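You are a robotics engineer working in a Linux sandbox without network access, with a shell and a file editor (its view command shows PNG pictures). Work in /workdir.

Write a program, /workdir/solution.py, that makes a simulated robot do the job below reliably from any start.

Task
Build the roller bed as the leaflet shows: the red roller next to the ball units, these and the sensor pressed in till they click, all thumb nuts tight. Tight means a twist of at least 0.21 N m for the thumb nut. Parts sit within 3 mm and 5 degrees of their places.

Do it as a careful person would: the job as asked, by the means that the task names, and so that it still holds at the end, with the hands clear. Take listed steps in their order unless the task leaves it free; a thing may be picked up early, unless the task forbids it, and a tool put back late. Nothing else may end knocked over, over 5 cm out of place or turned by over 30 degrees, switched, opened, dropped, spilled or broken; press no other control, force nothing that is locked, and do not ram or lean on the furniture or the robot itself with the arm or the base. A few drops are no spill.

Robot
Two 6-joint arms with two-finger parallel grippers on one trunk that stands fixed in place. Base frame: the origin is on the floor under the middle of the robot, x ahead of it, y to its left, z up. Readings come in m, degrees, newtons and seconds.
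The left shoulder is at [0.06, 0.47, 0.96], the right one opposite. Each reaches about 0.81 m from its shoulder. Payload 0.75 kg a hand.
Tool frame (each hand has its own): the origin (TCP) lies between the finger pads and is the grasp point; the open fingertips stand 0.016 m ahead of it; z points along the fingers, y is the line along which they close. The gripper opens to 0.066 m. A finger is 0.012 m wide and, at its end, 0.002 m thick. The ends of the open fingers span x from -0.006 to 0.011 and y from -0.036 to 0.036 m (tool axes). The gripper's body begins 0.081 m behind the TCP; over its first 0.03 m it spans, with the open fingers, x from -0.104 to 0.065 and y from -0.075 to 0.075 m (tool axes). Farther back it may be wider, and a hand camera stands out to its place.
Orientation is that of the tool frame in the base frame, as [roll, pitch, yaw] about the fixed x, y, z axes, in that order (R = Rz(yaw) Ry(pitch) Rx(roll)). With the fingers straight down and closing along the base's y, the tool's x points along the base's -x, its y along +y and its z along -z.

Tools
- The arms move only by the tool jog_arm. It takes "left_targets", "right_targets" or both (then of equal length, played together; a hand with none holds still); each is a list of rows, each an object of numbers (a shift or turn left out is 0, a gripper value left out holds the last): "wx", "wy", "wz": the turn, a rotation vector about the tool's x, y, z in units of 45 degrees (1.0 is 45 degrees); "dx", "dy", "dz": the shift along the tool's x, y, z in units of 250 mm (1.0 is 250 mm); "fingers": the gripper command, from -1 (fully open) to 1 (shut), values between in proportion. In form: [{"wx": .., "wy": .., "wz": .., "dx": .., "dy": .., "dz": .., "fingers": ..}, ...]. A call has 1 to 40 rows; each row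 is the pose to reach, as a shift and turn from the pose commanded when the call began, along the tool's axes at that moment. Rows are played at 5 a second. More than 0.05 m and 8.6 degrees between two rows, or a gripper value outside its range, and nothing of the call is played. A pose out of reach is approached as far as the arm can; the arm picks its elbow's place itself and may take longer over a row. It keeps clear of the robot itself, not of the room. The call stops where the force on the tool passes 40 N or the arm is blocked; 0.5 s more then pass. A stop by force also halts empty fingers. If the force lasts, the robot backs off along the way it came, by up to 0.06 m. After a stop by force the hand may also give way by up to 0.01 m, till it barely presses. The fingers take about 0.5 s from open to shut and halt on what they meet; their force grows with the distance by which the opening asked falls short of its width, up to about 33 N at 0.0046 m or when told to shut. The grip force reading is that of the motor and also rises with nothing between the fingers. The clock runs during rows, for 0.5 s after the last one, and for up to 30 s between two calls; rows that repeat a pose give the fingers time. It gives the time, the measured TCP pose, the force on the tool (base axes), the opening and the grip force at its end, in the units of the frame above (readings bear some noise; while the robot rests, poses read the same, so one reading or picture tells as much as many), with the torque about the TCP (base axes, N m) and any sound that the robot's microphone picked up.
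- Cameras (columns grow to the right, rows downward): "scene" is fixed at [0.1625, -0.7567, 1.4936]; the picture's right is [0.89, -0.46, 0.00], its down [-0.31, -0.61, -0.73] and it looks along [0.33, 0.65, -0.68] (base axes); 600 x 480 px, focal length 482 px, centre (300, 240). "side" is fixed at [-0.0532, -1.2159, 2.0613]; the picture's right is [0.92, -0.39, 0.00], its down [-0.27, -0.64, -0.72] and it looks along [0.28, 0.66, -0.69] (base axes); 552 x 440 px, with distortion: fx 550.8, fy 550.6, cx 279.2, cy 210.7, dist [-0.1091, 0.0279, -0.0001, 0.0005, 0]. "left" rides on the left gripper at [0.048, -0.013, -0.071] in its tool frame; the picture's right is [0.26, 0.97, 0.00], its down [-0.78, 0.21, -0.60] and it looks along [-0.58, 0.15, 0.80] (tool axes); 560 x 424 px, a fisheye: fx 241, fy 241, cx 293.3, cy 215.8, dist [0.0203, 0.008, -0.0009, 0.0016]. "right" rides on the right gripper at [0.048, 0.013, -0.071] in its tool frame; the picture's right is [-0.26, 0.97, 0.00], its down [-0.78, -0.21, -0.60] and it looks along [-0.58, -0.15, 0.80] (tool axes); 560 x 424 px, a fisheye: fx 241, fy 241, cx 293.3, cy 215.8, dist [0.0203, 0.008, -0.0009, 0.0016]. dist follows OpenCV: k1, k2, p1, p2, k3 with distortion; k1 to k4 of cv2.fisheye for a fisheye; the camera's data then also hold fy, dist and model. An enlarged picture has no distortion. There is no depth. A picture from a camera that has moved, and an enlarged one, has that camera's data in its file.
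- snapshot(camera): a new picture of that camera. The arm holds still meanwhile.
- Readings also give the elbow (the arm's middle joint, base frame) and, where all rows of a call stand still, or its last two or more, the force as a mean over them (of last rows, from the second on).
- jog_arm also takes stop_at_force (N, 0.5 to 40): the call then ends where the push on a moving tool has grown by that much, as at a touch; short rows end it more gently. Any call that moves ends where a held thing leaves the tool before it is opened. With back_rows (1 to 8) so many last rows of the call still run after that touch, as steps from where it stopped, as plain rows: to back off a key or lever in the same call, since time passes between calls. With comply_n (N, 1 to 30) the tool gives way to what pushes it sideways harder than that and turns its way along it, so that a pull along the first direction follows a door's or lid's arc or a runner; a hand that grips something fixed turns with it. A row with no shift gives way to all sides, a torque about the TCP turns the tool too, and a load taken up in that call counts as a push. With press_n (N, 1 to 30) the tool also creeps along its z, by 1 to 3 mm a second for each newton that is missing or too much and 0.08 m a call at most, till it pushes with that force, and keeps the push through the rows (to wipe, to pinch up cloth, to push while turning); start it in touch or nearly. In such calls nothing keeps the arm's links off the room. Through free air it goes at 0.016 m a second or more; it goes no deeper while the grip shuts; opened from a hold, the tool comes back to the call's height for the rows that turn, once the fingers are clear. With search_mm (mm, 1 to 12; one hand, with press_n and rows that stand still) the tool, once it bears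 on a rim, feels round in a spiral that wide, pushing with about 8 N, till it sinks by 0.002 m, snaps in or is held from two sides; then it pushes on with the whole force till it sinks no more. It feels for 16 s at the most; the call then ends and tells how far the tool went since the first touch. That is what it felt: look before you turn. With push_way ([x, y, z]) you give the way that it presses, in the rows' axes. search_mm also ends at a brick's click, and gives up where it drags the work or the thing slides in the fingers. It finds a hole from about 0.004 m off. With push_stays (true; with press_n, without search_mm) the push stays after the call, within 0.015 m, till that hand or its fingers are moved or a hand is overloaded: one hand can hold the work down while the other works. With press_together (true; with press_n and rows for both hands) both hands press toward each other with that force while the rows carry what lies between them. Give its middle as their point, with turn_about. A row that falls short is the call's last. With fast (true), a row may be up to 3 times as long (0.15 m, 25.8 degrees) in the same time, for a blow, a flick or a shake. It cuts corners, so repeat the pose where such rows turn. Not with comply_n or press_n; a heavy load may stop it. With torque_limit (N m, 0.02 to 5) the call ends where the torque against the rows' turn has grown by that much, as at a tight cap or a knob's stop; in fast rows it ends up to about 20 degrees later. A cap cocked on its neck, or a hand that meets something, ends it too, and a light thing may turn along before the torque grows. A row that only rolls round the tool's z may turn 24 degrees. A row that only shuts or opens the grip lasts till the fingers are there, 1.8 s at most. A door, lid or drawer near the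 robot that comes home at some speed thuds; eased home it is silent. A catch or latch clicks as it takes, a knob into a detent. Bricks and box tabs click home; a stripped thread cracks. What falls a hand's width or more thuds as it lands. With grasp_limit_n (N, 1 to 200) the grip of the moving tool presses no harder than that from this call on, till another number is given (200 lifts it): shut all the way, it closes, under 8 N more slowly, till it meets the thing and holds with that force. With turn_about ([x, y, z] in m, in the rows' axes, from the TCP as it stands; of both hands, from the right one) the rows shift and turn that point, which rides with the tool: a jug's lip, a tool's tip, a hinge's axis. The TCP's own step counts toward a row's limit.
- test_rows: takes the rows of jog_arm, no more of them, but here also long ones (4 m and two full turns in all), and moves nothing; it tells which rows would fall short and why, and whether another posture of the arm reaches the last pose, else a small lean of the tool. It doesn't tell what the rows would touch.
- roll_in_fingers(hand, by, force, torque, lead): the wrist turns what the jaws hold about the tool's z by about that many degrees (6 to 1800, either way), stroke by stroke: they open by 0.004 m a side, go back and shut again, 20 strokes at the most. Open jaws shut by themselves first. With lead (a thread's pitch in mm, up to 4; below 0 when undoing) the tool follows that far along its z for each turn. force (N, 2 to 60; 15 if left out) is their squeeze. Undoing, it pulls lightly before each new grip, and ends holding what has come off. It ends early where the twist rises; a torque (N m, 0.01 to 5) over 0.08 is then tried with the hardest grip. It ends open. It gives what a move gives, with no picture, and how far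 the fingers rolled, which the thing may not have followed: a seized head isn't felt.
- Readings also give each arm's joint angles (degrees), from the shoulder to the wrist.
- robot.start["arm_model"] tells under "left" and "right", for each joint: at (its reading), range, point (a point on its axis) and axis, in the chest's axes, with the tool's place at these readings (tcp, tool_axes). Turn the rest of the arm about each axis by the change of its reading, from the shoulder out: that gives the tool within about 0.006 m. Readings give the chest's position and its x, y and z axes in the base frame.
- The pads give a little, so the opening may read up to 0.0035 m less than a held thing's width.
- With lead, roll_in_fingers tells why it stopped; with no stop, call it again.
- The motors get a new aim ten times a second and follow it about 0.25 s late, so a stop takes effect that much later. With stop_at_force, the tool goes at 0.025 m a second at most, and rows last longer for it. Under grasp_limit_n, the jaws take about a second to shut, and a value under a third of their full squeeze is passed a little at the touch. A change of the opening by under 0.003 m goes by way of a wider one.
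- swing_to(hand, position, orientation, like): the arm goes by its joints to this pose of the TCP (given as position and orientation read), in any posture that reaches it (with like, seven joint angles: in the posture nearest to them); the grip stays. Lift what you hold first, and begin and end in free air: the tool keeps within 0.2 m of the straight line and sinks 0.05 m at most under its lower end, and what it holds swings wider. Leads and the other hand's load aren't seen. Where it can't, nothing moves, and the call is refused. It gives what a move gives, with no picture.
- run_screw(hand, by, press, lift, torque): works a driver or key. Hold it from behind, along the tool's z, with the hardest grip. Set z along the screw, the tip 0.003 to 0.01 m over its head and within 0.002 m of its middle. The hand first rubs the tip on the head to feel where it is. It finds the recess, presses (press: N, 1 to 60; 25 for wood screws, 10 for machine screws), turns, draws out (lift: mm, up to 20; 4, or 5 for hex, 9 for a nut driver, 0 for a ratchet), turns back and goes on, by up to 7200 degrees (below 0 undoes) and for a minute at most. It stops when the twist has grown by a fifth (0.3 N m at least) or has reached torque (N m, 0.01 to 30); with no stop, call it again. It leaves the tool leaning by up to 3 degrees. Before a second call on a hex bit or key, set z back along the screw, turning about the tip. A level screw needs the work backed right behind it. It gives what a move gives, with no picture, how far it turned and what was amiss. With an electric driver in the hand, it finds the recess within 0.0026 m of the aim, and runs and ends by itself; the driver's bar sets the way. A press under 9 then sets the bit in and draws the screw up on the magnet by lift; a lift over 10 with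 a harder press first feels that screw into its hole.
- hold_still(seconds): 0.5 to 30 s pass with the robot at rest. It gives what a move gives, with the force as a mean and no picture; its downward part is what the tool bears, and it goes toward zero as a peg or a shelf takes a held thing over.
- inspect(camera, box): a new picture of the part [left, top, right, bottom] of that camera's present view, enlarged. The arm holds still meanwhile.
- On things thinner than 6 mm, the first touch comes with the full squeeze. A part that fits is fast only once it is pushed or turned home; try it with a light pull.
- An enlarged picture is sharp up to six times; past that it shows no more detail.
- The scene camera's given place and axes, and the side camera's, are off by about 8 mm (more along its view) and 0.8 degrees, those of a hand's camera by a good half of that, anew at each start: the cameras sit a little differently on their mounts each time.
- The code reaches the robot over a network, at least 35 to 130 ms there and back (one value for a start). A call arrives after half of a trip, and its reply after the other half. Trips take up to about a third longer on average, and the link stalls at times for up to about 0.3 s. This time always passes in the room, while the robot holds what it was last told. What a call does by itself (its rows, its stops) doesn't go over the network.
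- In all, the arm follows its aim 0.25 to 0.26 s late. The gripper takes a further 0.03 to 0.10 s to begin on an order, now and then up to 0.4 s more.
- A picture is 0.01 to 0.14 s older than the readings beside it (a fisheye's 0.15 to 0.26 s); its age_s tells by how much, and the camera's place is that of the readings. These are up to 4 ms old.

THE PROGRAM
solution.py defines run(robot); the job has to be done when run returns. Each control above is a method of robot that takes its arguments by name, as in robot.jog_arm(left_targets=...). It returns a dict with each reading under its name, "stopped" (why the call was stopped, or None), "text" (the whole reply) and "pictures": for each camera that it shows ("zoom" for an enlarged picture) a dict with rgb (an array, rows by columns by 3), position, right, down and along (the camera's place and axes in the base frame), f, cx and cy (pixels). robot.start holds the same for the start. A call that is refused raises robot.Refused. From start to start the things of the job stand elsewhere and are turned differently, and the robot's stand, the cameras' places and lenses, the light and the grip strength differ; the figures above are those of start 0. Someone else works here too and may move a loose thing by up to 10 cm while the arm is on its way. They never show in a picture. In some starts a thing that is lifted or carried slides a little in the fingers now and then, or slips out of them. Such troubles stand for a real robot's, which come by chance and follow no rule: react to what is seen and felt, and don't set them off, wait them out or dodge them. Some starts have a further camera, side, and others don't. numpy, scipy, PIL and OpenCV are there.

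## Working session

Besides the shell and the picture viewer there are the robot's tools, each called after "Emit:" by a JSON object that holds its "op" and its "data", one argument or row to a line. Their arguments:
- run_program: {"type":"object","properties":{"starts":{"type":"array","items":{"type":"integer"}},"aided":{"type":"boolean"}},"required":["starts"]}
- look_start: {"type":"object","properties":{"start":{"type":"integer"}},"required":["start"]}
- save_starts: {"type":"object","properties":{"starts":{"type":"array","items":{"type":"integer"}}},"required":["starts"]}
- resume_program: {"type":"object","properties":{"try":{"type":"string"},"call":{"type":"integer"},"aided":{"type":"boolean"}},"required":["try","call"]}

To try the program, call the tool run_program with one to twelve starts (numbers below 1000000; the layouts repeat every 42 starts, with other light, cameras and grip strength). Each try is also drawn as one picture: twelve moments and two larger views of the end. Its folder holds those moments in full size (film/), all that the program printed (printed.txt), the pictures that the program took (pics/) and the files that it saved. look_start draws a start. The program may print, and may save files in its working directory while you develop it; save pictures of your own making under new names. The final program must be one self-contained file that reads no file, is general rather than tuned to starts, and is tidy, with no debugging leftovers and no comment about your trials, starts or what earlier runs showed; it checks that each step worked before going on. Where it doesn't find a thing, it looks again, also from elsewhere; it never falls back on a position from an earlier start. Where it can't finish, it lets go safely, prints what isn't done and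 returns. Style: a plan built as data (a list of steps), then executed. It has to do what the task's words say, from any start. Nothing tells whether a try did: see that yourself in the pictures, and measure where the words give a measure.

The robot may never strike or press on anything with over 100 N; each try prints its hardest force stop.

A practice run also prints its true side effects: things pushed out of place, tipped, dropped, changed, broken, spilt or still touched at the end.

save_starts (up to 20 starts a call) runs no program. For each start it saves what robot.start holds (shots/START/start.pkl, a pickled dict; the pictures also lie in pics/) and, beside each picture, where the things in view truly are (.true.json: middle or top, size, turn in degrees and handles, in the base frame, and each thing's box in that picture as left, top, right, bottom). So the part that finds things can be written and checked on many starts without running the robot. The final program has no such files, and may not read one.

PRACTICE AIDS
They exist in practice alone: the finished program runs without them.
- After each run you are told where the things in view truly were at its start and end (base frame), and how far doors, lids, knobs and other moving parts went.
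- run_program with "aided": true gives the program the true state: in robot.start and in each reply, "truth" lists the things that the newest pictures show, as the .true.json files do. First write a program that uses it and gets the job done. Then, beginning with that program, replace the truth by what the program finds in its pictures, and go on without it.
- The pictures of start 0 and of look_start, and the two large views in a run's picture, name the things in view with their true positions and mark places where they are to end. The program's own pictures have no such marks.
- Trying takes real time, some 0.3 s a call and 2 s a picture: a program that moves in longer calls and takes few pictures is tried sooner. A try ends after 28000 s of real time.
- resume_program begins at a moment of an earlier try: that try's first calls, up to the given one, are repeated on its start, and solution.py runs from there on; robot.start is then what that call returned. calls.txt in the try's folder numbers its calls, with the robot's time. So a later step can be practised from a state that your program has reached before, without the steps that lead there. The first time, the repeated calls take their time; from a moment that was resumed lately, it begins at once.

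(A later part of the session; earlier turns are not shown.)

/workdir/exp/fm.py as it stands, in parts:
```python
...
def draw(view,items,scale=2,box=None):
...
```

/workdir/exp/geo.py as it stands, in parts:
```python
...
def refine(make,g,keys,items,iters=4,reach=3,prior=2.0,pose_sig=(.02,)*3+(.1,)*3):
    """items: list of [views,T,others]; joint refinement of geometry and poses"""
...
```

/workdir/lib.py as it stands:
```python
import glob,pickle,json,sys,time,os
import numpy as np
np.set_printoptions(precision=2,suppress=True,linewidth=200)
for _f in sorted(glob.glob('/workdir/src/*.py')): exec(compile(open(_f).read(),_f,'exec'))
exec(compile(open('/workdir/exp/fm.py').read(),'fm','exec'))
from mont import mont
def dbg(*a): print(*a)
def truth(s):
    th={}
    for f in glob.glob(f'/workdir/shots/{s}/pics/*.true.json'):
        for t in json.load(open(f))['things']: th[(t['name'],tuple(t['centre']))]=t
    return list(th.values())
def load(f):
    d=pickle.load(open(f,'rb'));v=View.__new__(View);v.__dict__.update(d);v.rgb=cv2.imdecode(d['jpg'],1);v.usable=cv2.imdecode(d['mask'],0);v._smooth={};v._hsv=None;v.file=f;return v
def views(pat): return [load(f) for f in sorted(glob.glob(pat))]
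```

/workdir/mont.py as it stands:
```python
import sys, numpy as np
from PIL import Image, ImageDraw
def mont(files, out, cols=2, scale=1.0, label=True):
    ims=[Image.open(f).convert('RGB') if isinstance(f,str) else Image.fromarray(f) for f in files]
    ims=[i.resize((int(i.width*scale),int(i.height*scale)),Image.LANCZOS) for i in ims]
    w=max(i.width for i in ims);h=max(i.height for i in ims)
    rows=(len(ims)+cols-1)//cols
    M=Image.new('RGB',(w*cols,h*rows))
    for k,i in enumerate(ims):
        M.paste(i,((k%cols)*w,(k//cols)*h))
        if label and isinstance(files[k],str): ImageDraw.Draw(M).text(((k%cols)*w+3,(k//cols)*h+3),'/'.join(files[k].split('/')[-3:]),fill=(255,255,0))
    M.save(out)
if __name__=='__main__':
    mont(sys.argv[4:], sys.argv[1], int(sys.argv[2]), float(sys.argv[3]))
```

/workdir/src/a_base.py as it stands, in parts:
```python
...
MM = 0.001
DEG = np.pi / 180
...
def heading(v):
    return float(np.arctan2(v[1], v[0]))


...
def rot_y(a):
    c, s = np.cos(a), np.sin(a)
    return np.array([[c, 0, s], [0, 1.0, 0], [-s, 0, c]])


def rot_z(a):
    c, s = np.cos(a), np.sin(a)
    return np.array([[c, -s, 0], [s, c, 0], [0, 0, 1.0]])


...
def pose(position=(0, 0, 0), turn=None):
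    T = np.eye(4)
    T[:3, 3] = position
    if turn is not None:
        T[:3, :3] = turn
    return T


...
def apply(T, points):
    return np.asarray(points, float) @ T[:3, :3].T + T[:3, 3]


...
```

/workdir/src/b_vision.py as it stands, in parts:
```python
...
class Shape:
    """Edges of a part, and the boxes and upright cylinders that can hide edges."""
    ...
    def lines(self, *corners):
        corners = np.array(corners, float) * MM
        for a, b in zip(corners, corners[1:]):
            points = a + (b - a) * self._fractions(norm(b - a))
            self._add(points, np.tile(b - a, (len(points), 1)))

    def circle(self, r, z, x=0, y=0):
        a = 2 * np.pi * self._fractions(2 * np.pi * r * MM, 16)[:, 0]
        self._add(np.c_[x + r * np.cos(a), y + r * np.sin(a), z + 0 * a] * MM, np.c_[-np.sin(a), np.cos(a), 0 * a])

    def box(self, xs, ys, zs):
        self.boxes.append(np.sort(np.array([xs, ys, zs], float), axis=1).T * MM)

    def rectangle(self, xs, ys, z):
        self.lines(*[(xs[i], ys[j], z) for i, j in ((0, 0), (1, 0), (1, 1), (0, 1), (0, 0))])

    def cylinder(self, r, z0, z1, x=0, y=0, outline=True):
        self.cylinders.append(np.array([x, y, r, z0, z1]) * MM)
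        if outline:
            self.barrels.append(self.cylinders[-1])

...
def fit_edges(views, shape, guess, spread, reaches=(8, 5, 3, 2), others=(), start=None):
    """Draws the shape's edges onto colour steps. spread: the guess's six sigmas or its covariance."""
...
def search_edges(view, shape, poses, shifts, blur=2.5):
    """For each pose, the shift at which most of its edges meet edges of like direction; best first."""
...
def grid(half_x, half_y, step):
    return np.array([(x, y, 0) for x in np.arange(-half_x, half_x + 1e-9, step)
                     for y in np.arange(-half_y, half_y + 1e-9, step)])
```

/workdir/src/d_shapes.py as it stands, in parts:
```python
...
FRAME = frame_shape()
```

```bash
cd /workdir && cat runs/009_start8/log.txt; ls runs/009_start8/v
```

```text
[3 3 1] fingers right 0.9830508232116699 [ 5.96  4.39 -6.01  0.64  5.15  3.52]
[5 7 1] first 0.7554255127906799 1149 [477.4  -35.13 738.17]
[7 10 2] sight right doubt 6.9 score 0.76 n 866 [0.]
[9 14 2] sight right doubt 5.2 score 0.74 n 846 [2.]
[11 18 2] sight right doubt 3.7 score 0.73 n 713 [0.]
[13 21 2] sight right doubt 1.9 score 0.76 n 761 [2.]
[15 25 2] sight right doubt 2.0 score 0.72 n 1029 [1.]
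[17 30 3] sight right doubt 1.7 score 0.71 n 1017 [0.]
[17 30 3] right [-0.   -0.18  0.53  1.31 -0.36  0.46] [ 6.22 -4.16 -5.21  0.32 -7.87  2.69] [470.12 -26.08 738.72] [2. 4. 1. 1. 1. 2. 0. 0.]
[19 34 3] fingers left 0.9079816341400146 [-0.81  2.27 -5.03 -9.87  2.    3.46]
[19 34 3] unreachable 0.06 0 0.3 0 15 0
[21 38 3] sight left doubt 45.1 score 0.72 n 626 [0.]
[23 42 4] sight left doubt 8.5 score 0.73 n 737 [1.]
[25 45 4] sight left doubt 2.0 score 0.70 n 598 [1.]
[27 50 4] sight left doubt 2.2 score 0.71 n 1053 [1.]
[29 55 4] sight left doubt 1.9 score 0.72 n 931 [2.]
[29 55 4] left [-0.63  0.18 -0.26  0.72 -0.76  1.07] [-0.54 -2.39 -4.89 -5.88 -5.06  2.63] [475.89 -31.53 739.04] [2. 4. 1. 1. 1. 2. 0. 1. 1. 2. 1. 1. 1. 2.]
[33 64 4] steelroller1 miss [0.26 1.92 1.47] True 2 [-0.06 -0.19 -0.7 ]
[36 70 4] steelroller1 miss [ 0.38 -1.53 -1.3 ] True 1 [0.39 0.08 0.73]
[44 85 4] steelroller1 miss [ 0.66 -0.42  0.42] False 6 [-0.27  0.44 -1.43]
[48 92 4] steelroller2 miss [-0.63 -0.25 -3.24] True 2 [ 0.1  -0.64 -1.3 ]
[52 99 4] steelroller2 miss [ 0.23 -1.31  1.06] True 2 [ 0.06 -0.31  0.52]
[54 106 4] steelroller2 miss [0.42 0.16 0.47] True 0 [0.42 0.16 0.47]
[60 115 4] brakeroller3 miss [ 0.54 -1.45 -0.73] True 4 [-0.43 -0.33 -0.51]
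[65 122 4] brakeroller3 miss [-1.03 -0.44  1.36] True 3 [ 0.18 -0.11 -0.39]
[67 129 4] brakeroller3 miss [-0.22  0.23  0.7 ] True 0 [-0.22  0.23  0.7 ]
[70 135 4] guiderail4 miss [-1.68 -0.13 -1.76] True 1 [-0.34  0.03  1.04]
[72 140 4] guiderail4 miss [ 0.38 -0.29 -0.5 ] True 0 [ 0.38 -0.29 -0.5 ]
[76 151 4] guiderail4 miss [ 1.25 -0.95 -1.01] True 2 [ 0.27  0.46 -0.94]
[78 156 4] no view ballunit5 0
[81 162 4] ballunit5 miss [-0.47 -1.62 -2.52] True 2 [-0.21  0.04 -0.89]
[82 162 4] no view ballunit5 45
[85 168 5] palletsensor6 miss [0.7  1.57 1.05] True 2 [-0.33  0.24 -0.03]
[93 180 5] palletsensor6 miss [1.47 0.61 0.59] False 6 [-1.25  0.03 -0.67]
[95 187 5] palletsensor6 miss [-0.37  0.42 -0.49] True 0 [-0.37  0.42 -0.49]
[100 195 5] thumbnut7 miss [ 0.08 -0.69 -2.53] True 3 [0.03 0.15 0.91]
[103 201 5] thumbnut7 miss [ 0.21 -0.77  1.7 ] True 1 [0.61 0.17 1.05]
[107 210 5] thumbnut7 miss [-0.34  0.84  0.11] True 2 [ 0.2  -0.19  0.42]
[109 214 5] thumbnut8 miss [-0.16 -0.4   0.84] True 0 [-0.16 -0.4   0.84]
[112 221 5] thumbnut8 miss [ 0.76  0.49 -0.8 ] True 1 [-0.14 -0.33  0.87]
[114 229 5] thumbnut8 miss [-0.09  0.05  1.36] True 0 [-0.09  0.05  1.36]
[120 238 5] thumbnut9 miss [-0.14  1.04  0.65] True 4 [0.57 0.03 0.65]
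[124 246 5] thumbnut9 miss [ 1.16 -0.1  -0.61] True 2 [-0.23 -0.47 -0.02]
[128 257 5] thumbnut9 miss [ 0.14 -0.14  1.57] True 2 [ 0.02  0.11 -0.06]
[135 269 5] rollerrest10 miss [-1.03  1.97 -1.  ] True 4 [ 0.09  0.01 -0.34]
[140 277 5] rollerrest10 miss [ 1.3   0.07 -0.14] True 3 [ 0.6  -0.18  0.64]
[142 284 5] rollerrest10 miss [ 0.28 -0.11  0.79] True 0 [ 0.28 -0.11  0.79]
[150 297 5] nutboard11 miss [ 1.37 -0.87  0.9 ] True 5 [-0.4   0.   -0.02]
[154 304 5] nutboard11 miss [ 0.16 -1.22 -0.19] True 2 [ 0.01 -0.18 -0.09]
[158 315 5] nutboard11 miss [-0.47  0.56  1.09] True 2 [0.08 0.31 0.43]
001_first.pkl
002_cal.pkl
003_cal.pkl
004_cal.pkl
005_cal.pkl
006_cal.pkl
007_cal.pkl
008_cal.pkl
009_cal.pkl
010_cal.pkl
011_cal.pkl
012_cal.pkl
013_steelroller1.pkl
014_steelroller1.pkl
015_steelroller1.pkl
016_steelroller2.pkl
017_steelroller2.pkl
018_steelroller2.pkl
019_brakeroller3.pkl
020_brakeroller3.pkl
021_brakeroller3.pkl
022_guiderail4.pkl
023_guiderail4.pkl
024_guiderail4.pkl
025_ballunit5.pkl
026_palletsensor6.pkl
027_palletsensor6.pkl
028_palletsensor6.pkl
029_thumbnut7.pkl
030_thumbnut7.pkl
031_thumbnut7.pkl
032_thumbnut8.pkl
033_thumbnut8.pkl
034_thumbnut8.pkl
035_thumbnut9.pkl
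036_thumbnut9.pkl
037_thumbnut9.pkl
038_rollerrest10.pkl
039_rollerrest10.pkl
040_rollerrest10.pkl
041_nutboard11.pkl
042_nutboard11.pkl
043_nutboard11.pkl
```

```bash
cd /workdir && ./py -c "
from lib import *
V=views('runs/009_start8/v/*.pkl')
mont([V[i-1].rgb[100:460,100:460] for i in (25,26,27,28,29,30,31,32,33,35,36,37)],'tmp/a.png',4,1.0)
mont([V[i-1].rgb for i in (13,14,19,20,38,39,41,42,22)],'tmp/b.png',3,0.9)
"
```

```text
(no output)
```

View /workdir/tmp/a.png

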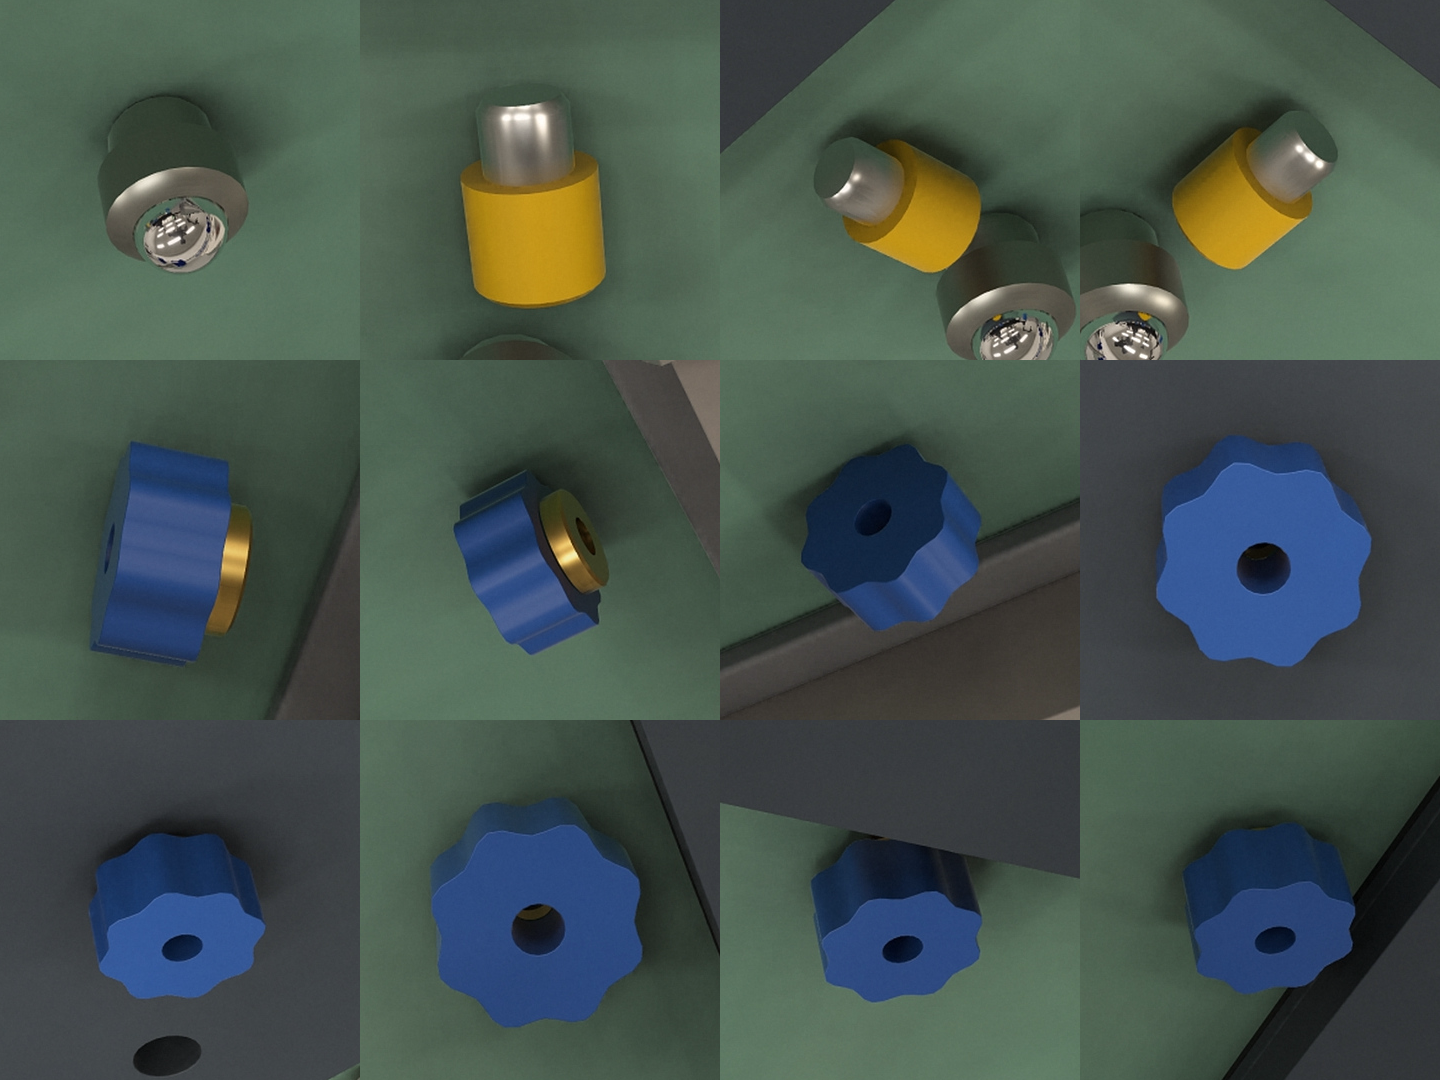

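View /workdir/tmp/b.png

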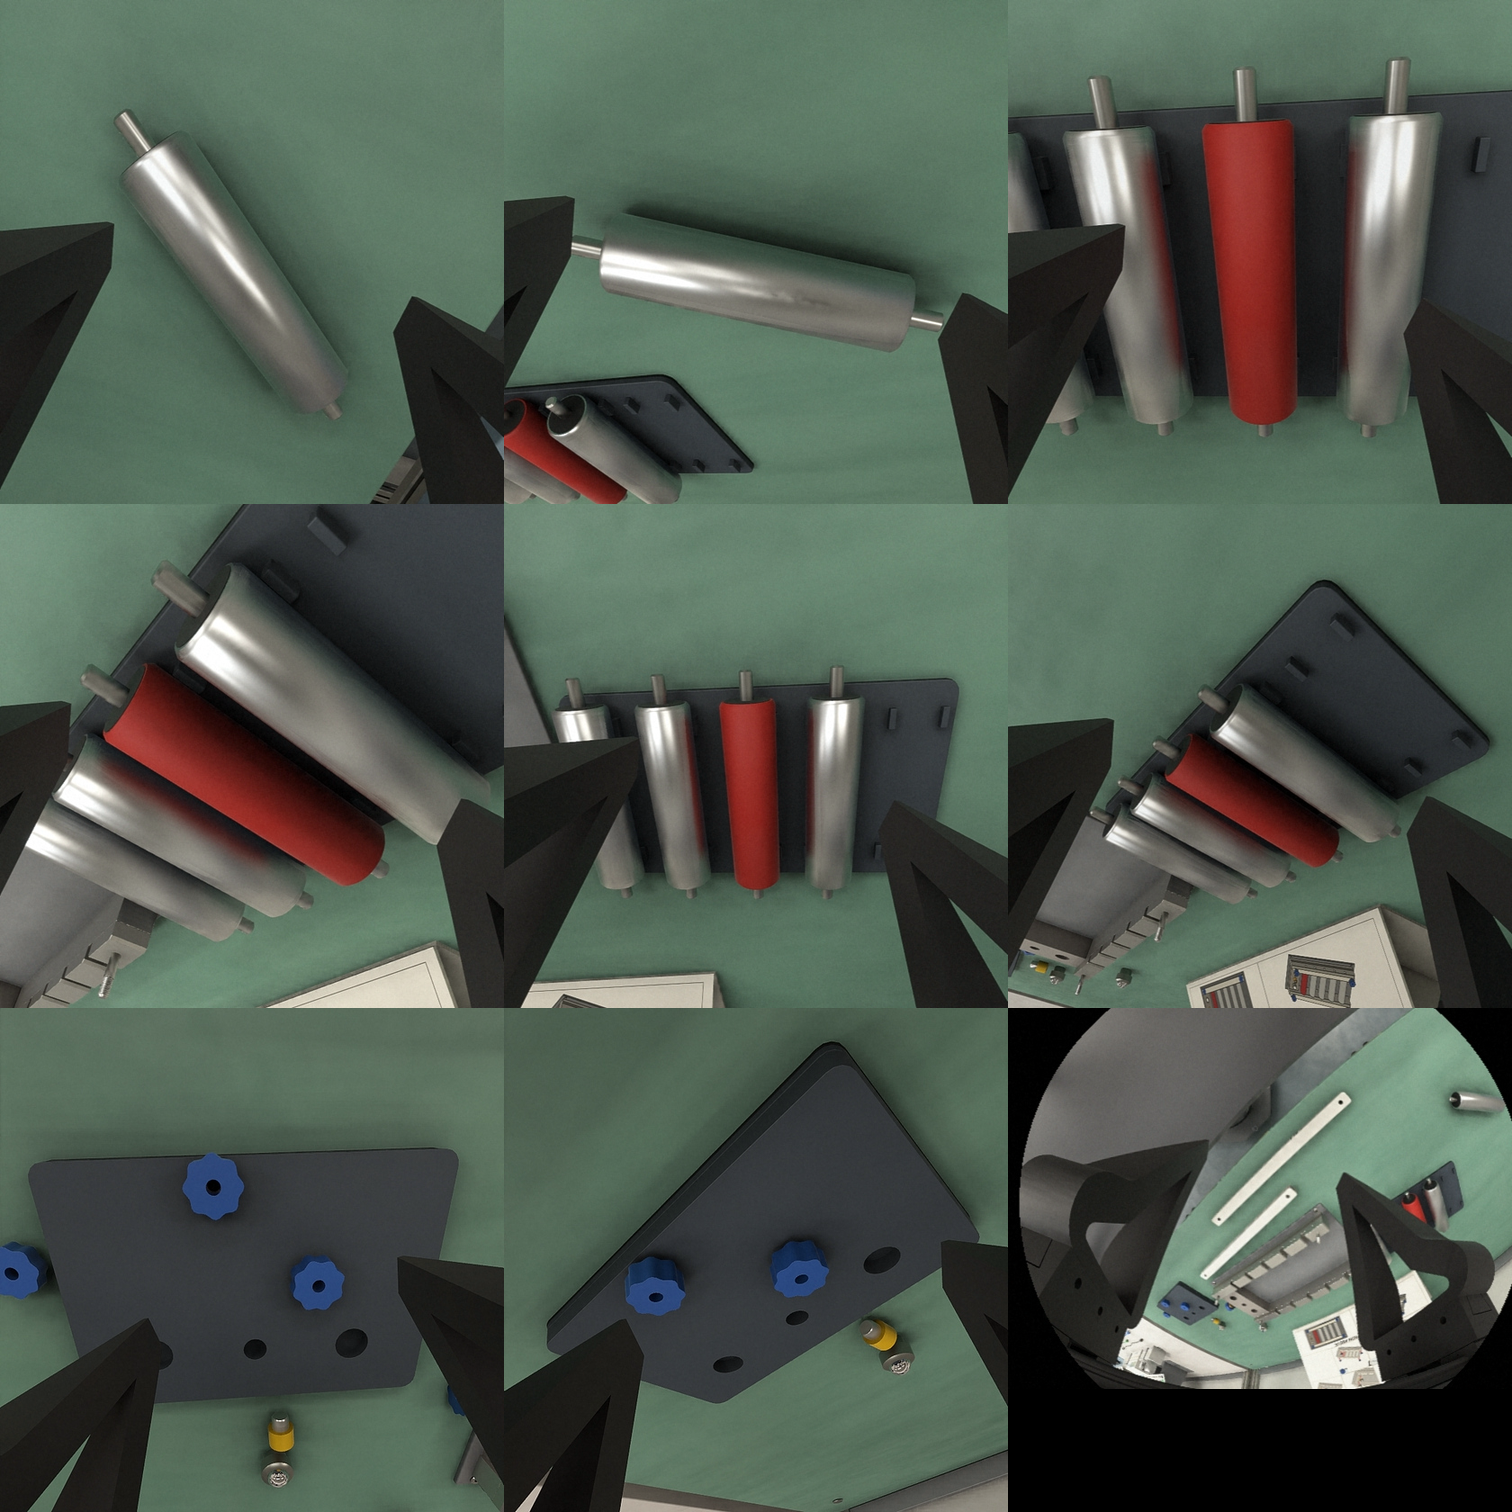

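```bash
cd /workdir && cat > exp/g1.py <<'EOF'
from lib import *
from exp.geo import refine
def G(g): return type('G',(),g)
def nut(g):
    g=G(g);s=Shape(1.2)
    a=np.linspace(0,2*np.pi,65);r=g.r+g.amp*np.cos(8*a)+g.amp2*np.cos(16*a)
    for z in (g.z0,17): s.lines(*np.c_[r*np.cos(a),r*np.sin(a),z+0*a])
    s.cylinder(g.r,g.z0,17,outline=False);s.cylinder(g.cr,0,g.z0);s.circle(g.hr,17);s.circle(g.hr2,g.zb);s.circle(g.cr,g.zb);return s
def sensor(g):
    g=G(g);s=Shape(1.2)
    s.cylinder(g.sr,1,g.z0);s.cylinder(g.r,g.z0,g.z1);s.circle(g.r,g.z0);s.circle(g.r,g.z1);s.circle(g.br,0);s.circle(g.tr,26);return s
def ball(g):
    g=G(g);s=Shape(1.2)
    s.cylinder(g.sr,1,g.z0);s.cylinder(g.r,g.z0,g.z1);s.circle(g.r,g.z0);s.circle(g.r,g.z1);s.circle(g.sr,1);s.circle(g.tr,g.z2);s.balls.append((g.bz*MM,g.br*MM));s.cylinder(5,g.z1,28,outline=False);return s
def roller(g):
    g=G(g);s=Shape(2.5)
    s.cylinder(g.r,-g.h,g.h)
    for k in(-1,1): s.cylinder(g.ar,*sorted((k*g.h,k*g.l)));s.circle(g.r-0.5,k*g.h);s.circle(g.ar-0.5,k*g.l)
    return s
def first(V,S,half,tilt,yaws,spins=(0,)):
    t=V[0].thing;c=np.array(t['centre'])
    ps=[pose(c,rot_z(y*DEG)@rot_y(tilt*DEG)@rot_z(sp*DEG))@pose((0,0,-half*MM)) for y in yaws for sp in spins]
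    cs=search_edges(V[0],S,ps,grid(.008,.008,.001),3)[:3]
    f=max([fit_edges(V,S,T,[.004]*3+[.1]*3,(20,14,10,6,4,3)) for T in cs],key=lambda f:f.score)
    print(t['name'],'score %.2f'%f.score,'centre err',(apply(f.pose,(0,0,half*MM))-c)*1000,'axis',f.pose[:3,2]);return [V,f.pose,()]
R='runs/009_start8/v/*'
ims=[]
def show(S,items,box=(130,130,430,430),sc=1):
    for V,T,_ in items:
        for v in V[:2]: ims.append(draw(v,[(S,T)],sc,box))
g=dict(r=13.2,amp=.8,amp2=0,z0=4,cr=8.5,hr=3.3,hr2=3,zb=0)
it=[first(views(R+'nut7*'),nut(g),8.5,90,range(0,360,10),(22,)),first(views(R+'nut8*'),nut(g),8.5,0,range(0,45,7)),first(views(R+'nut9*'),nut(g),8.5,0,range(0,45,7))]
g=refine(nut,g,list(g),it,4,6);show(nut(g),it[:2])
g=dict(sr=6,z0=10,z1=25,r=9,br=5,tr=8);it=[first(views(R+'sensor*'),sensor(g),13,90,range(0,360,10))];g=refine(sensor,g,list(g),it,4,6);show(sensor(g),it)
g=dict(sr=9,z0=10,z1=22,r=12,tr=8,z2=25,bz=22.5,br=6.5);it=[first(views(R+'ball*'),ball(g),14.5,0,[0])];g=refine(ball,g,[k for k in g if k!='r'],it,6,8,pose_sig=(.02,.02,.001,.003,.003,.003));show(ball(g),it)
g=dict(r=15.5,h=58,ar=4,l=76);it=[first(views(R+n),roller(g),0,90,range(0,180,3)) for n in('roller1*','roller2*','roller3*')];g=refine(roller,g,list(g),it,4,5);show(roller(g),it[::2],None,0.535)
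mont(ims,'tmp/a.png',4)
EOF
./py exp/g1.py | grep -v '^[0-9] score'
```

```text
thumb nut score 0.75 centre err [ 0.32 -1.36 -1.24] axis [ 0.08 -1.   -0.01]
thumb nut score 0.88 centre err [-0.84 -1.2  -1.56] axis [-0. -0.  1.]
thumb nut score 0.82 centre err [-1.64 -0.65 -1.68] axis [ 0. -0.  1.]
r=13.15(0.01) amp=0.88(0.01) amp2=-0.01(0.02) z0=4.30(0.03) cr=8.70(0.04) hr=3.35(0.02) hr2=3.28(0.10) zb=0.26(0.03)
pallet sensor score 0.79 centre err [-0.24 -1.87 -1.5 ] axis [0.99 0.11 0.  ]
sr=5.99(0.03) z0=10.09(0.04) z1=25.20(0.05) r=9.07(0.02) br=5.08(0.04) tr=8.26(0.05)
ball unit score 0.59 centre err [ 3.19 -3.61 -6.5 ] axis [-0.05  0.03  1.  ]
sr=9.04(0.07) z0=10.92(0.18) z1=21.07(0.15) tr=7.83(0.05) z2=24.09(0.16) bz=21.61(0.40) br=6.82(0.11)
steel roller score 0.45 centre err [ 2.71 -3.48  0.31] axis [0.59 0.8  0.  ]
steel roller score 0.43 centre err [ 0.74 -2.12  0.44] axis [-0.99  0.11 -0.01]
brake roller score 0.46 centre err [ 0.09 -2.87  1.01] axis [-0.99  0.11 -0.01]
r=15.99(0.01) h=59.47(0.04) ar=3.78(0.03) l=75.93(0.06)
```

View /workdir/tmp/a.png

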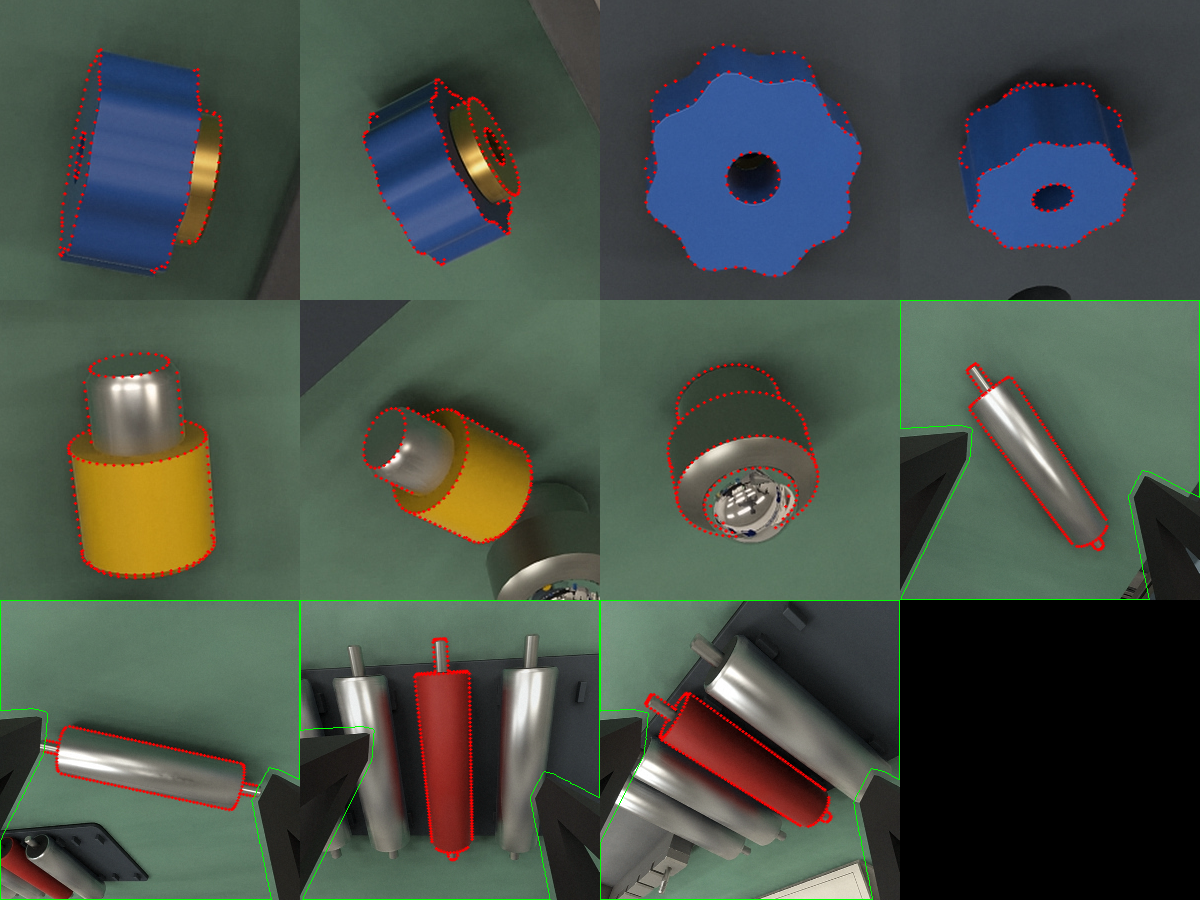

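```bash
cd /workdir && ./py -c "
from lib import *
F=pickle.load(open('exp/frames.pkl','rb'))
import collections
c=collections.Counter()
for s in range(20):
    st=pickle.load(open(f'shots/{s}/start.pkl','rb'))
    for t in truth(s):
        c[t['name']]+=1
        if 'leaf' in t['name']: print(s,st['chest position'],st['arm_model']['left']['point'][1],F[s][:2,3],t['centre'],t['size'],t['yaw'],t['tilt'])
print(c)
V=views('runs/009_start8/v/*.pkl')
mont([V[i-1].rgb for i in (1,3,8,10)],'tmp/a.png',2,1.0)
"
```

```text
3 [0.0001, -0.0001, 0.96] [0.06, 0.47, 0.0] [0.5  0.08] [0.703, -0.048, 0.873] [0.42, 0.193, 0.265] -93.0 0
13 [0.0, 0.0001, 0.96] [0.06, 0.47, 0.0] [ 0.48 -0.03] [0.703, 0.027, 0.873] [0.42, 0.193, 0.265] -92.0 0
Counter({'steel roller': 80, 'thumb nut': 80, 'guide rail': 40, 'ball unit': 40, 'brake roller': 20, 'pallet sensor': 20, 'nut board': 17, 'roller rest': 16, 'leaflet': 2})
```

View /workdir/tmp/a.png

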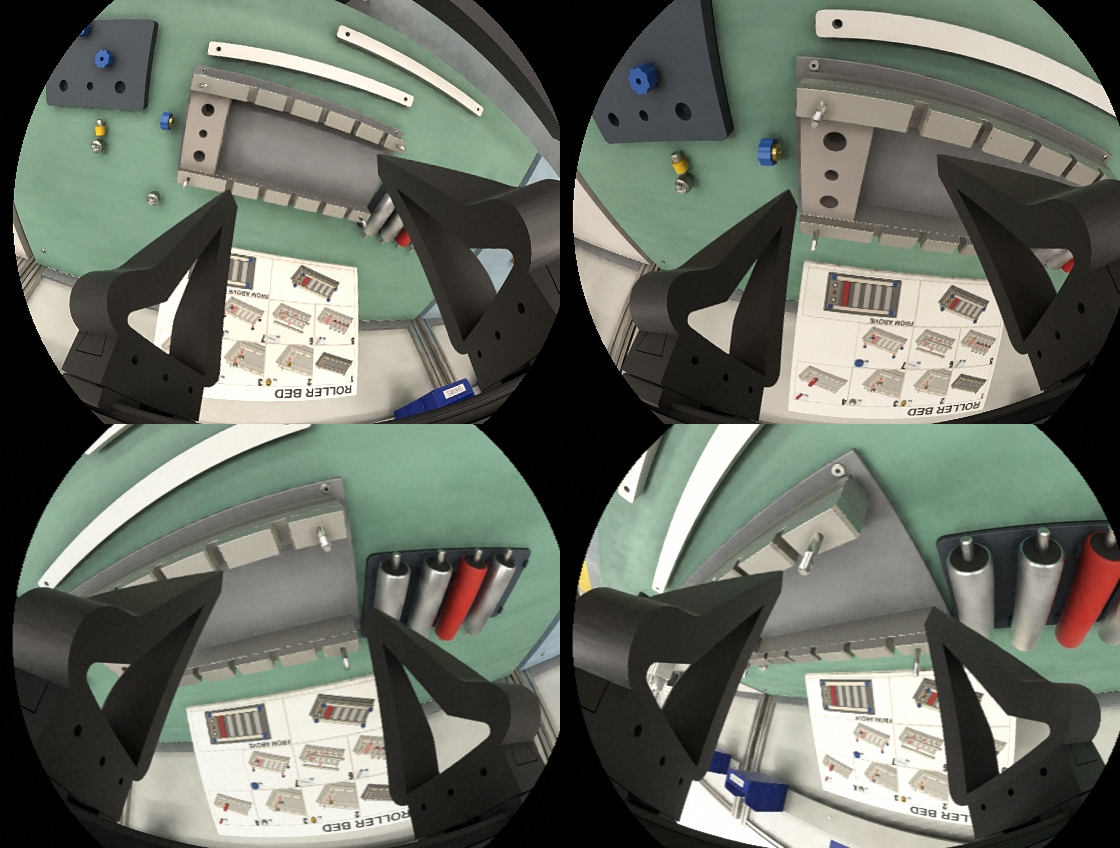

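```bash
cd /workdir && cat > exp/g2.py <<'EOF'
from lib import *
from exp.geo import refine
def G(g): return type('G',(),g)
R='runs/009_start8/v/*';F=pickle.load(open('runs/009_start8/frame.pkl','rb'))
def leaf(g):
    g=G(g);s=Shape(8);s.lines((0,-g.w,1),(0,g.w,1),(g.d,g.w,g.h),(g.d,-g.w,g.h),(0,-g.w,1));return s
def rounded(s,a,b,r,z):
    t=np.linspace(0,np.pi/2,4);P=[(sx*(a-r)+r*np.cos(u+k*np.pi/2),sy*(b-r)+r*np.sin(u+k*np.pi/2),z) for k,(sx,sy) in enumerate(((1,1),(-1,1),(-1,-1),(1,-1))) for u in t];s.lines(*P,P[0])
def board(g):
    g=G(g);s=Shape(4);rounded(s,g.a,g.b,g.r,16);rounded(s,g.a,g.b,g.r,0);s.box((-103,103),(-70,70),(0,16));s.box((-105,105),(-66,66),(0,16))
    for x,r in((-g.hx,g.hr),(0,g.sr),(g.hx,g.hr)): s.circle(r,16,x,g.hy)
    return s
def rest(g):
    g=G(g);s=Shape(4);rounded(s,g.a,g.b,g.r,5)
    for x in(-100,100):
        for k in(-1,1):
            for y in(-1,1): s.rectangle((x+k*g.c0,x+k*g.c1),(y*g.y0,y*g.y1),11)
    return s
def rail(g):
    g=G(g);s=Shape(5);s.box((-g.a,g.a),(-g.b,g.b),(0,14));s.rectangle((-g.a,g.a),(-g.b,g.b),14);s.rectangle((-g.a,g.a),(-g.b,g.b),0)
    for k in(-1,1): s.circle(g.hr,14,k*g.hx)
    return s
ims=[]
def go(make,g,V,T,yaws,half,sig=(.02,.02,.002,.003,.003,.1),others=()):
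    S=make(g);cs=search_edges(V[0],S,[T@pose(turn=rot_z(y*DEG)) for y in yaws],grid(*half),2.5)[:3]
    f=max([fit_edges(V,S,c,sig,(10,6,4,3),others) for c in cs],key=lambda f:f.score);print('score',f.score,f.pose[:3,3]*1000,heading(f.pose[:,0])/DEG)
    it=[[V,f.pose,others]];g=refine(make,g,list(g),it,5,6,5.0,sig);ims.append(draw(V[0],[(make(g),it[0][1])],1));print(it[0][1][:3,3]*1000)
go(leaf,dict(w=210,d=125,h=265),views(R+'cal*')[-3:]+views(R+'rail*'),pose((F[0,3]+.13,F[1,3],.74)),range(-8,9,2),(.05,.2,.006),others=[(FRAME,F)])
go(board,dict(a=105,b=70,r=6,hx=60,hy=35,hr=9.5,sr=6.5),views(R+'board*'),pose((.398,-.386,.74)),(-87,93),(.01,.01,.002))
go(rest,dict(a=122.5,b=65,r=6,c0=13,c1=17,y0=35,y1=47),views(R+'rest*'),pose((.541,.279,.74)),(-96,),(.01,.01,.002))
go(rail,dict(a=165,b=10,hr=3.5,hx=150),views(R+'rail*'),pose((.269,.138,.74)),(91,),(.01,.01,.002))
mont(ims,'tmp/a.png',2)
EOF
./py exp/g2.py | grep -v '^[0-9] score'
```

```text
score 0.30427175760269165 [ 627.73 -177.9   742.2 ] 6.11288301791968
w=210.00(5.00) d=132.91(1.90) h=273.92(1.37)
[ 631.64 -180.84  739.15]
score 0.9345068335533142 [ 397.09 -386.97  737.88] -87.27380124424006
a=105.48(0.04) b=70.65(0.07) r=8.08(0.26) hx=60.16(0.11) hy=35.13(0.11) hr=10.12(0.08) sr=6.93(0.11)
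[ 397.49 -386.67  737.63]
score 0.5548494458198547 [542.21 275.97 740.37] -96.48611139553789
a=122.66(0.06) b=65.52(0.10) r=8.59(0.48) c0=13.19(0.12) c1=16.84(0.12) y0=38.04(0.38) y1=50.12(0.25)
[542.64 275.87 740.2 ]
score 0.7004101276397705 [270.49 137.76 741.58] 91.24262586700529
a=162.60(0.59) b=9.43(0.10) hr=2.93(0.25) hx=148.13(0.46)
[270.35 139.3  742.6 ]
```

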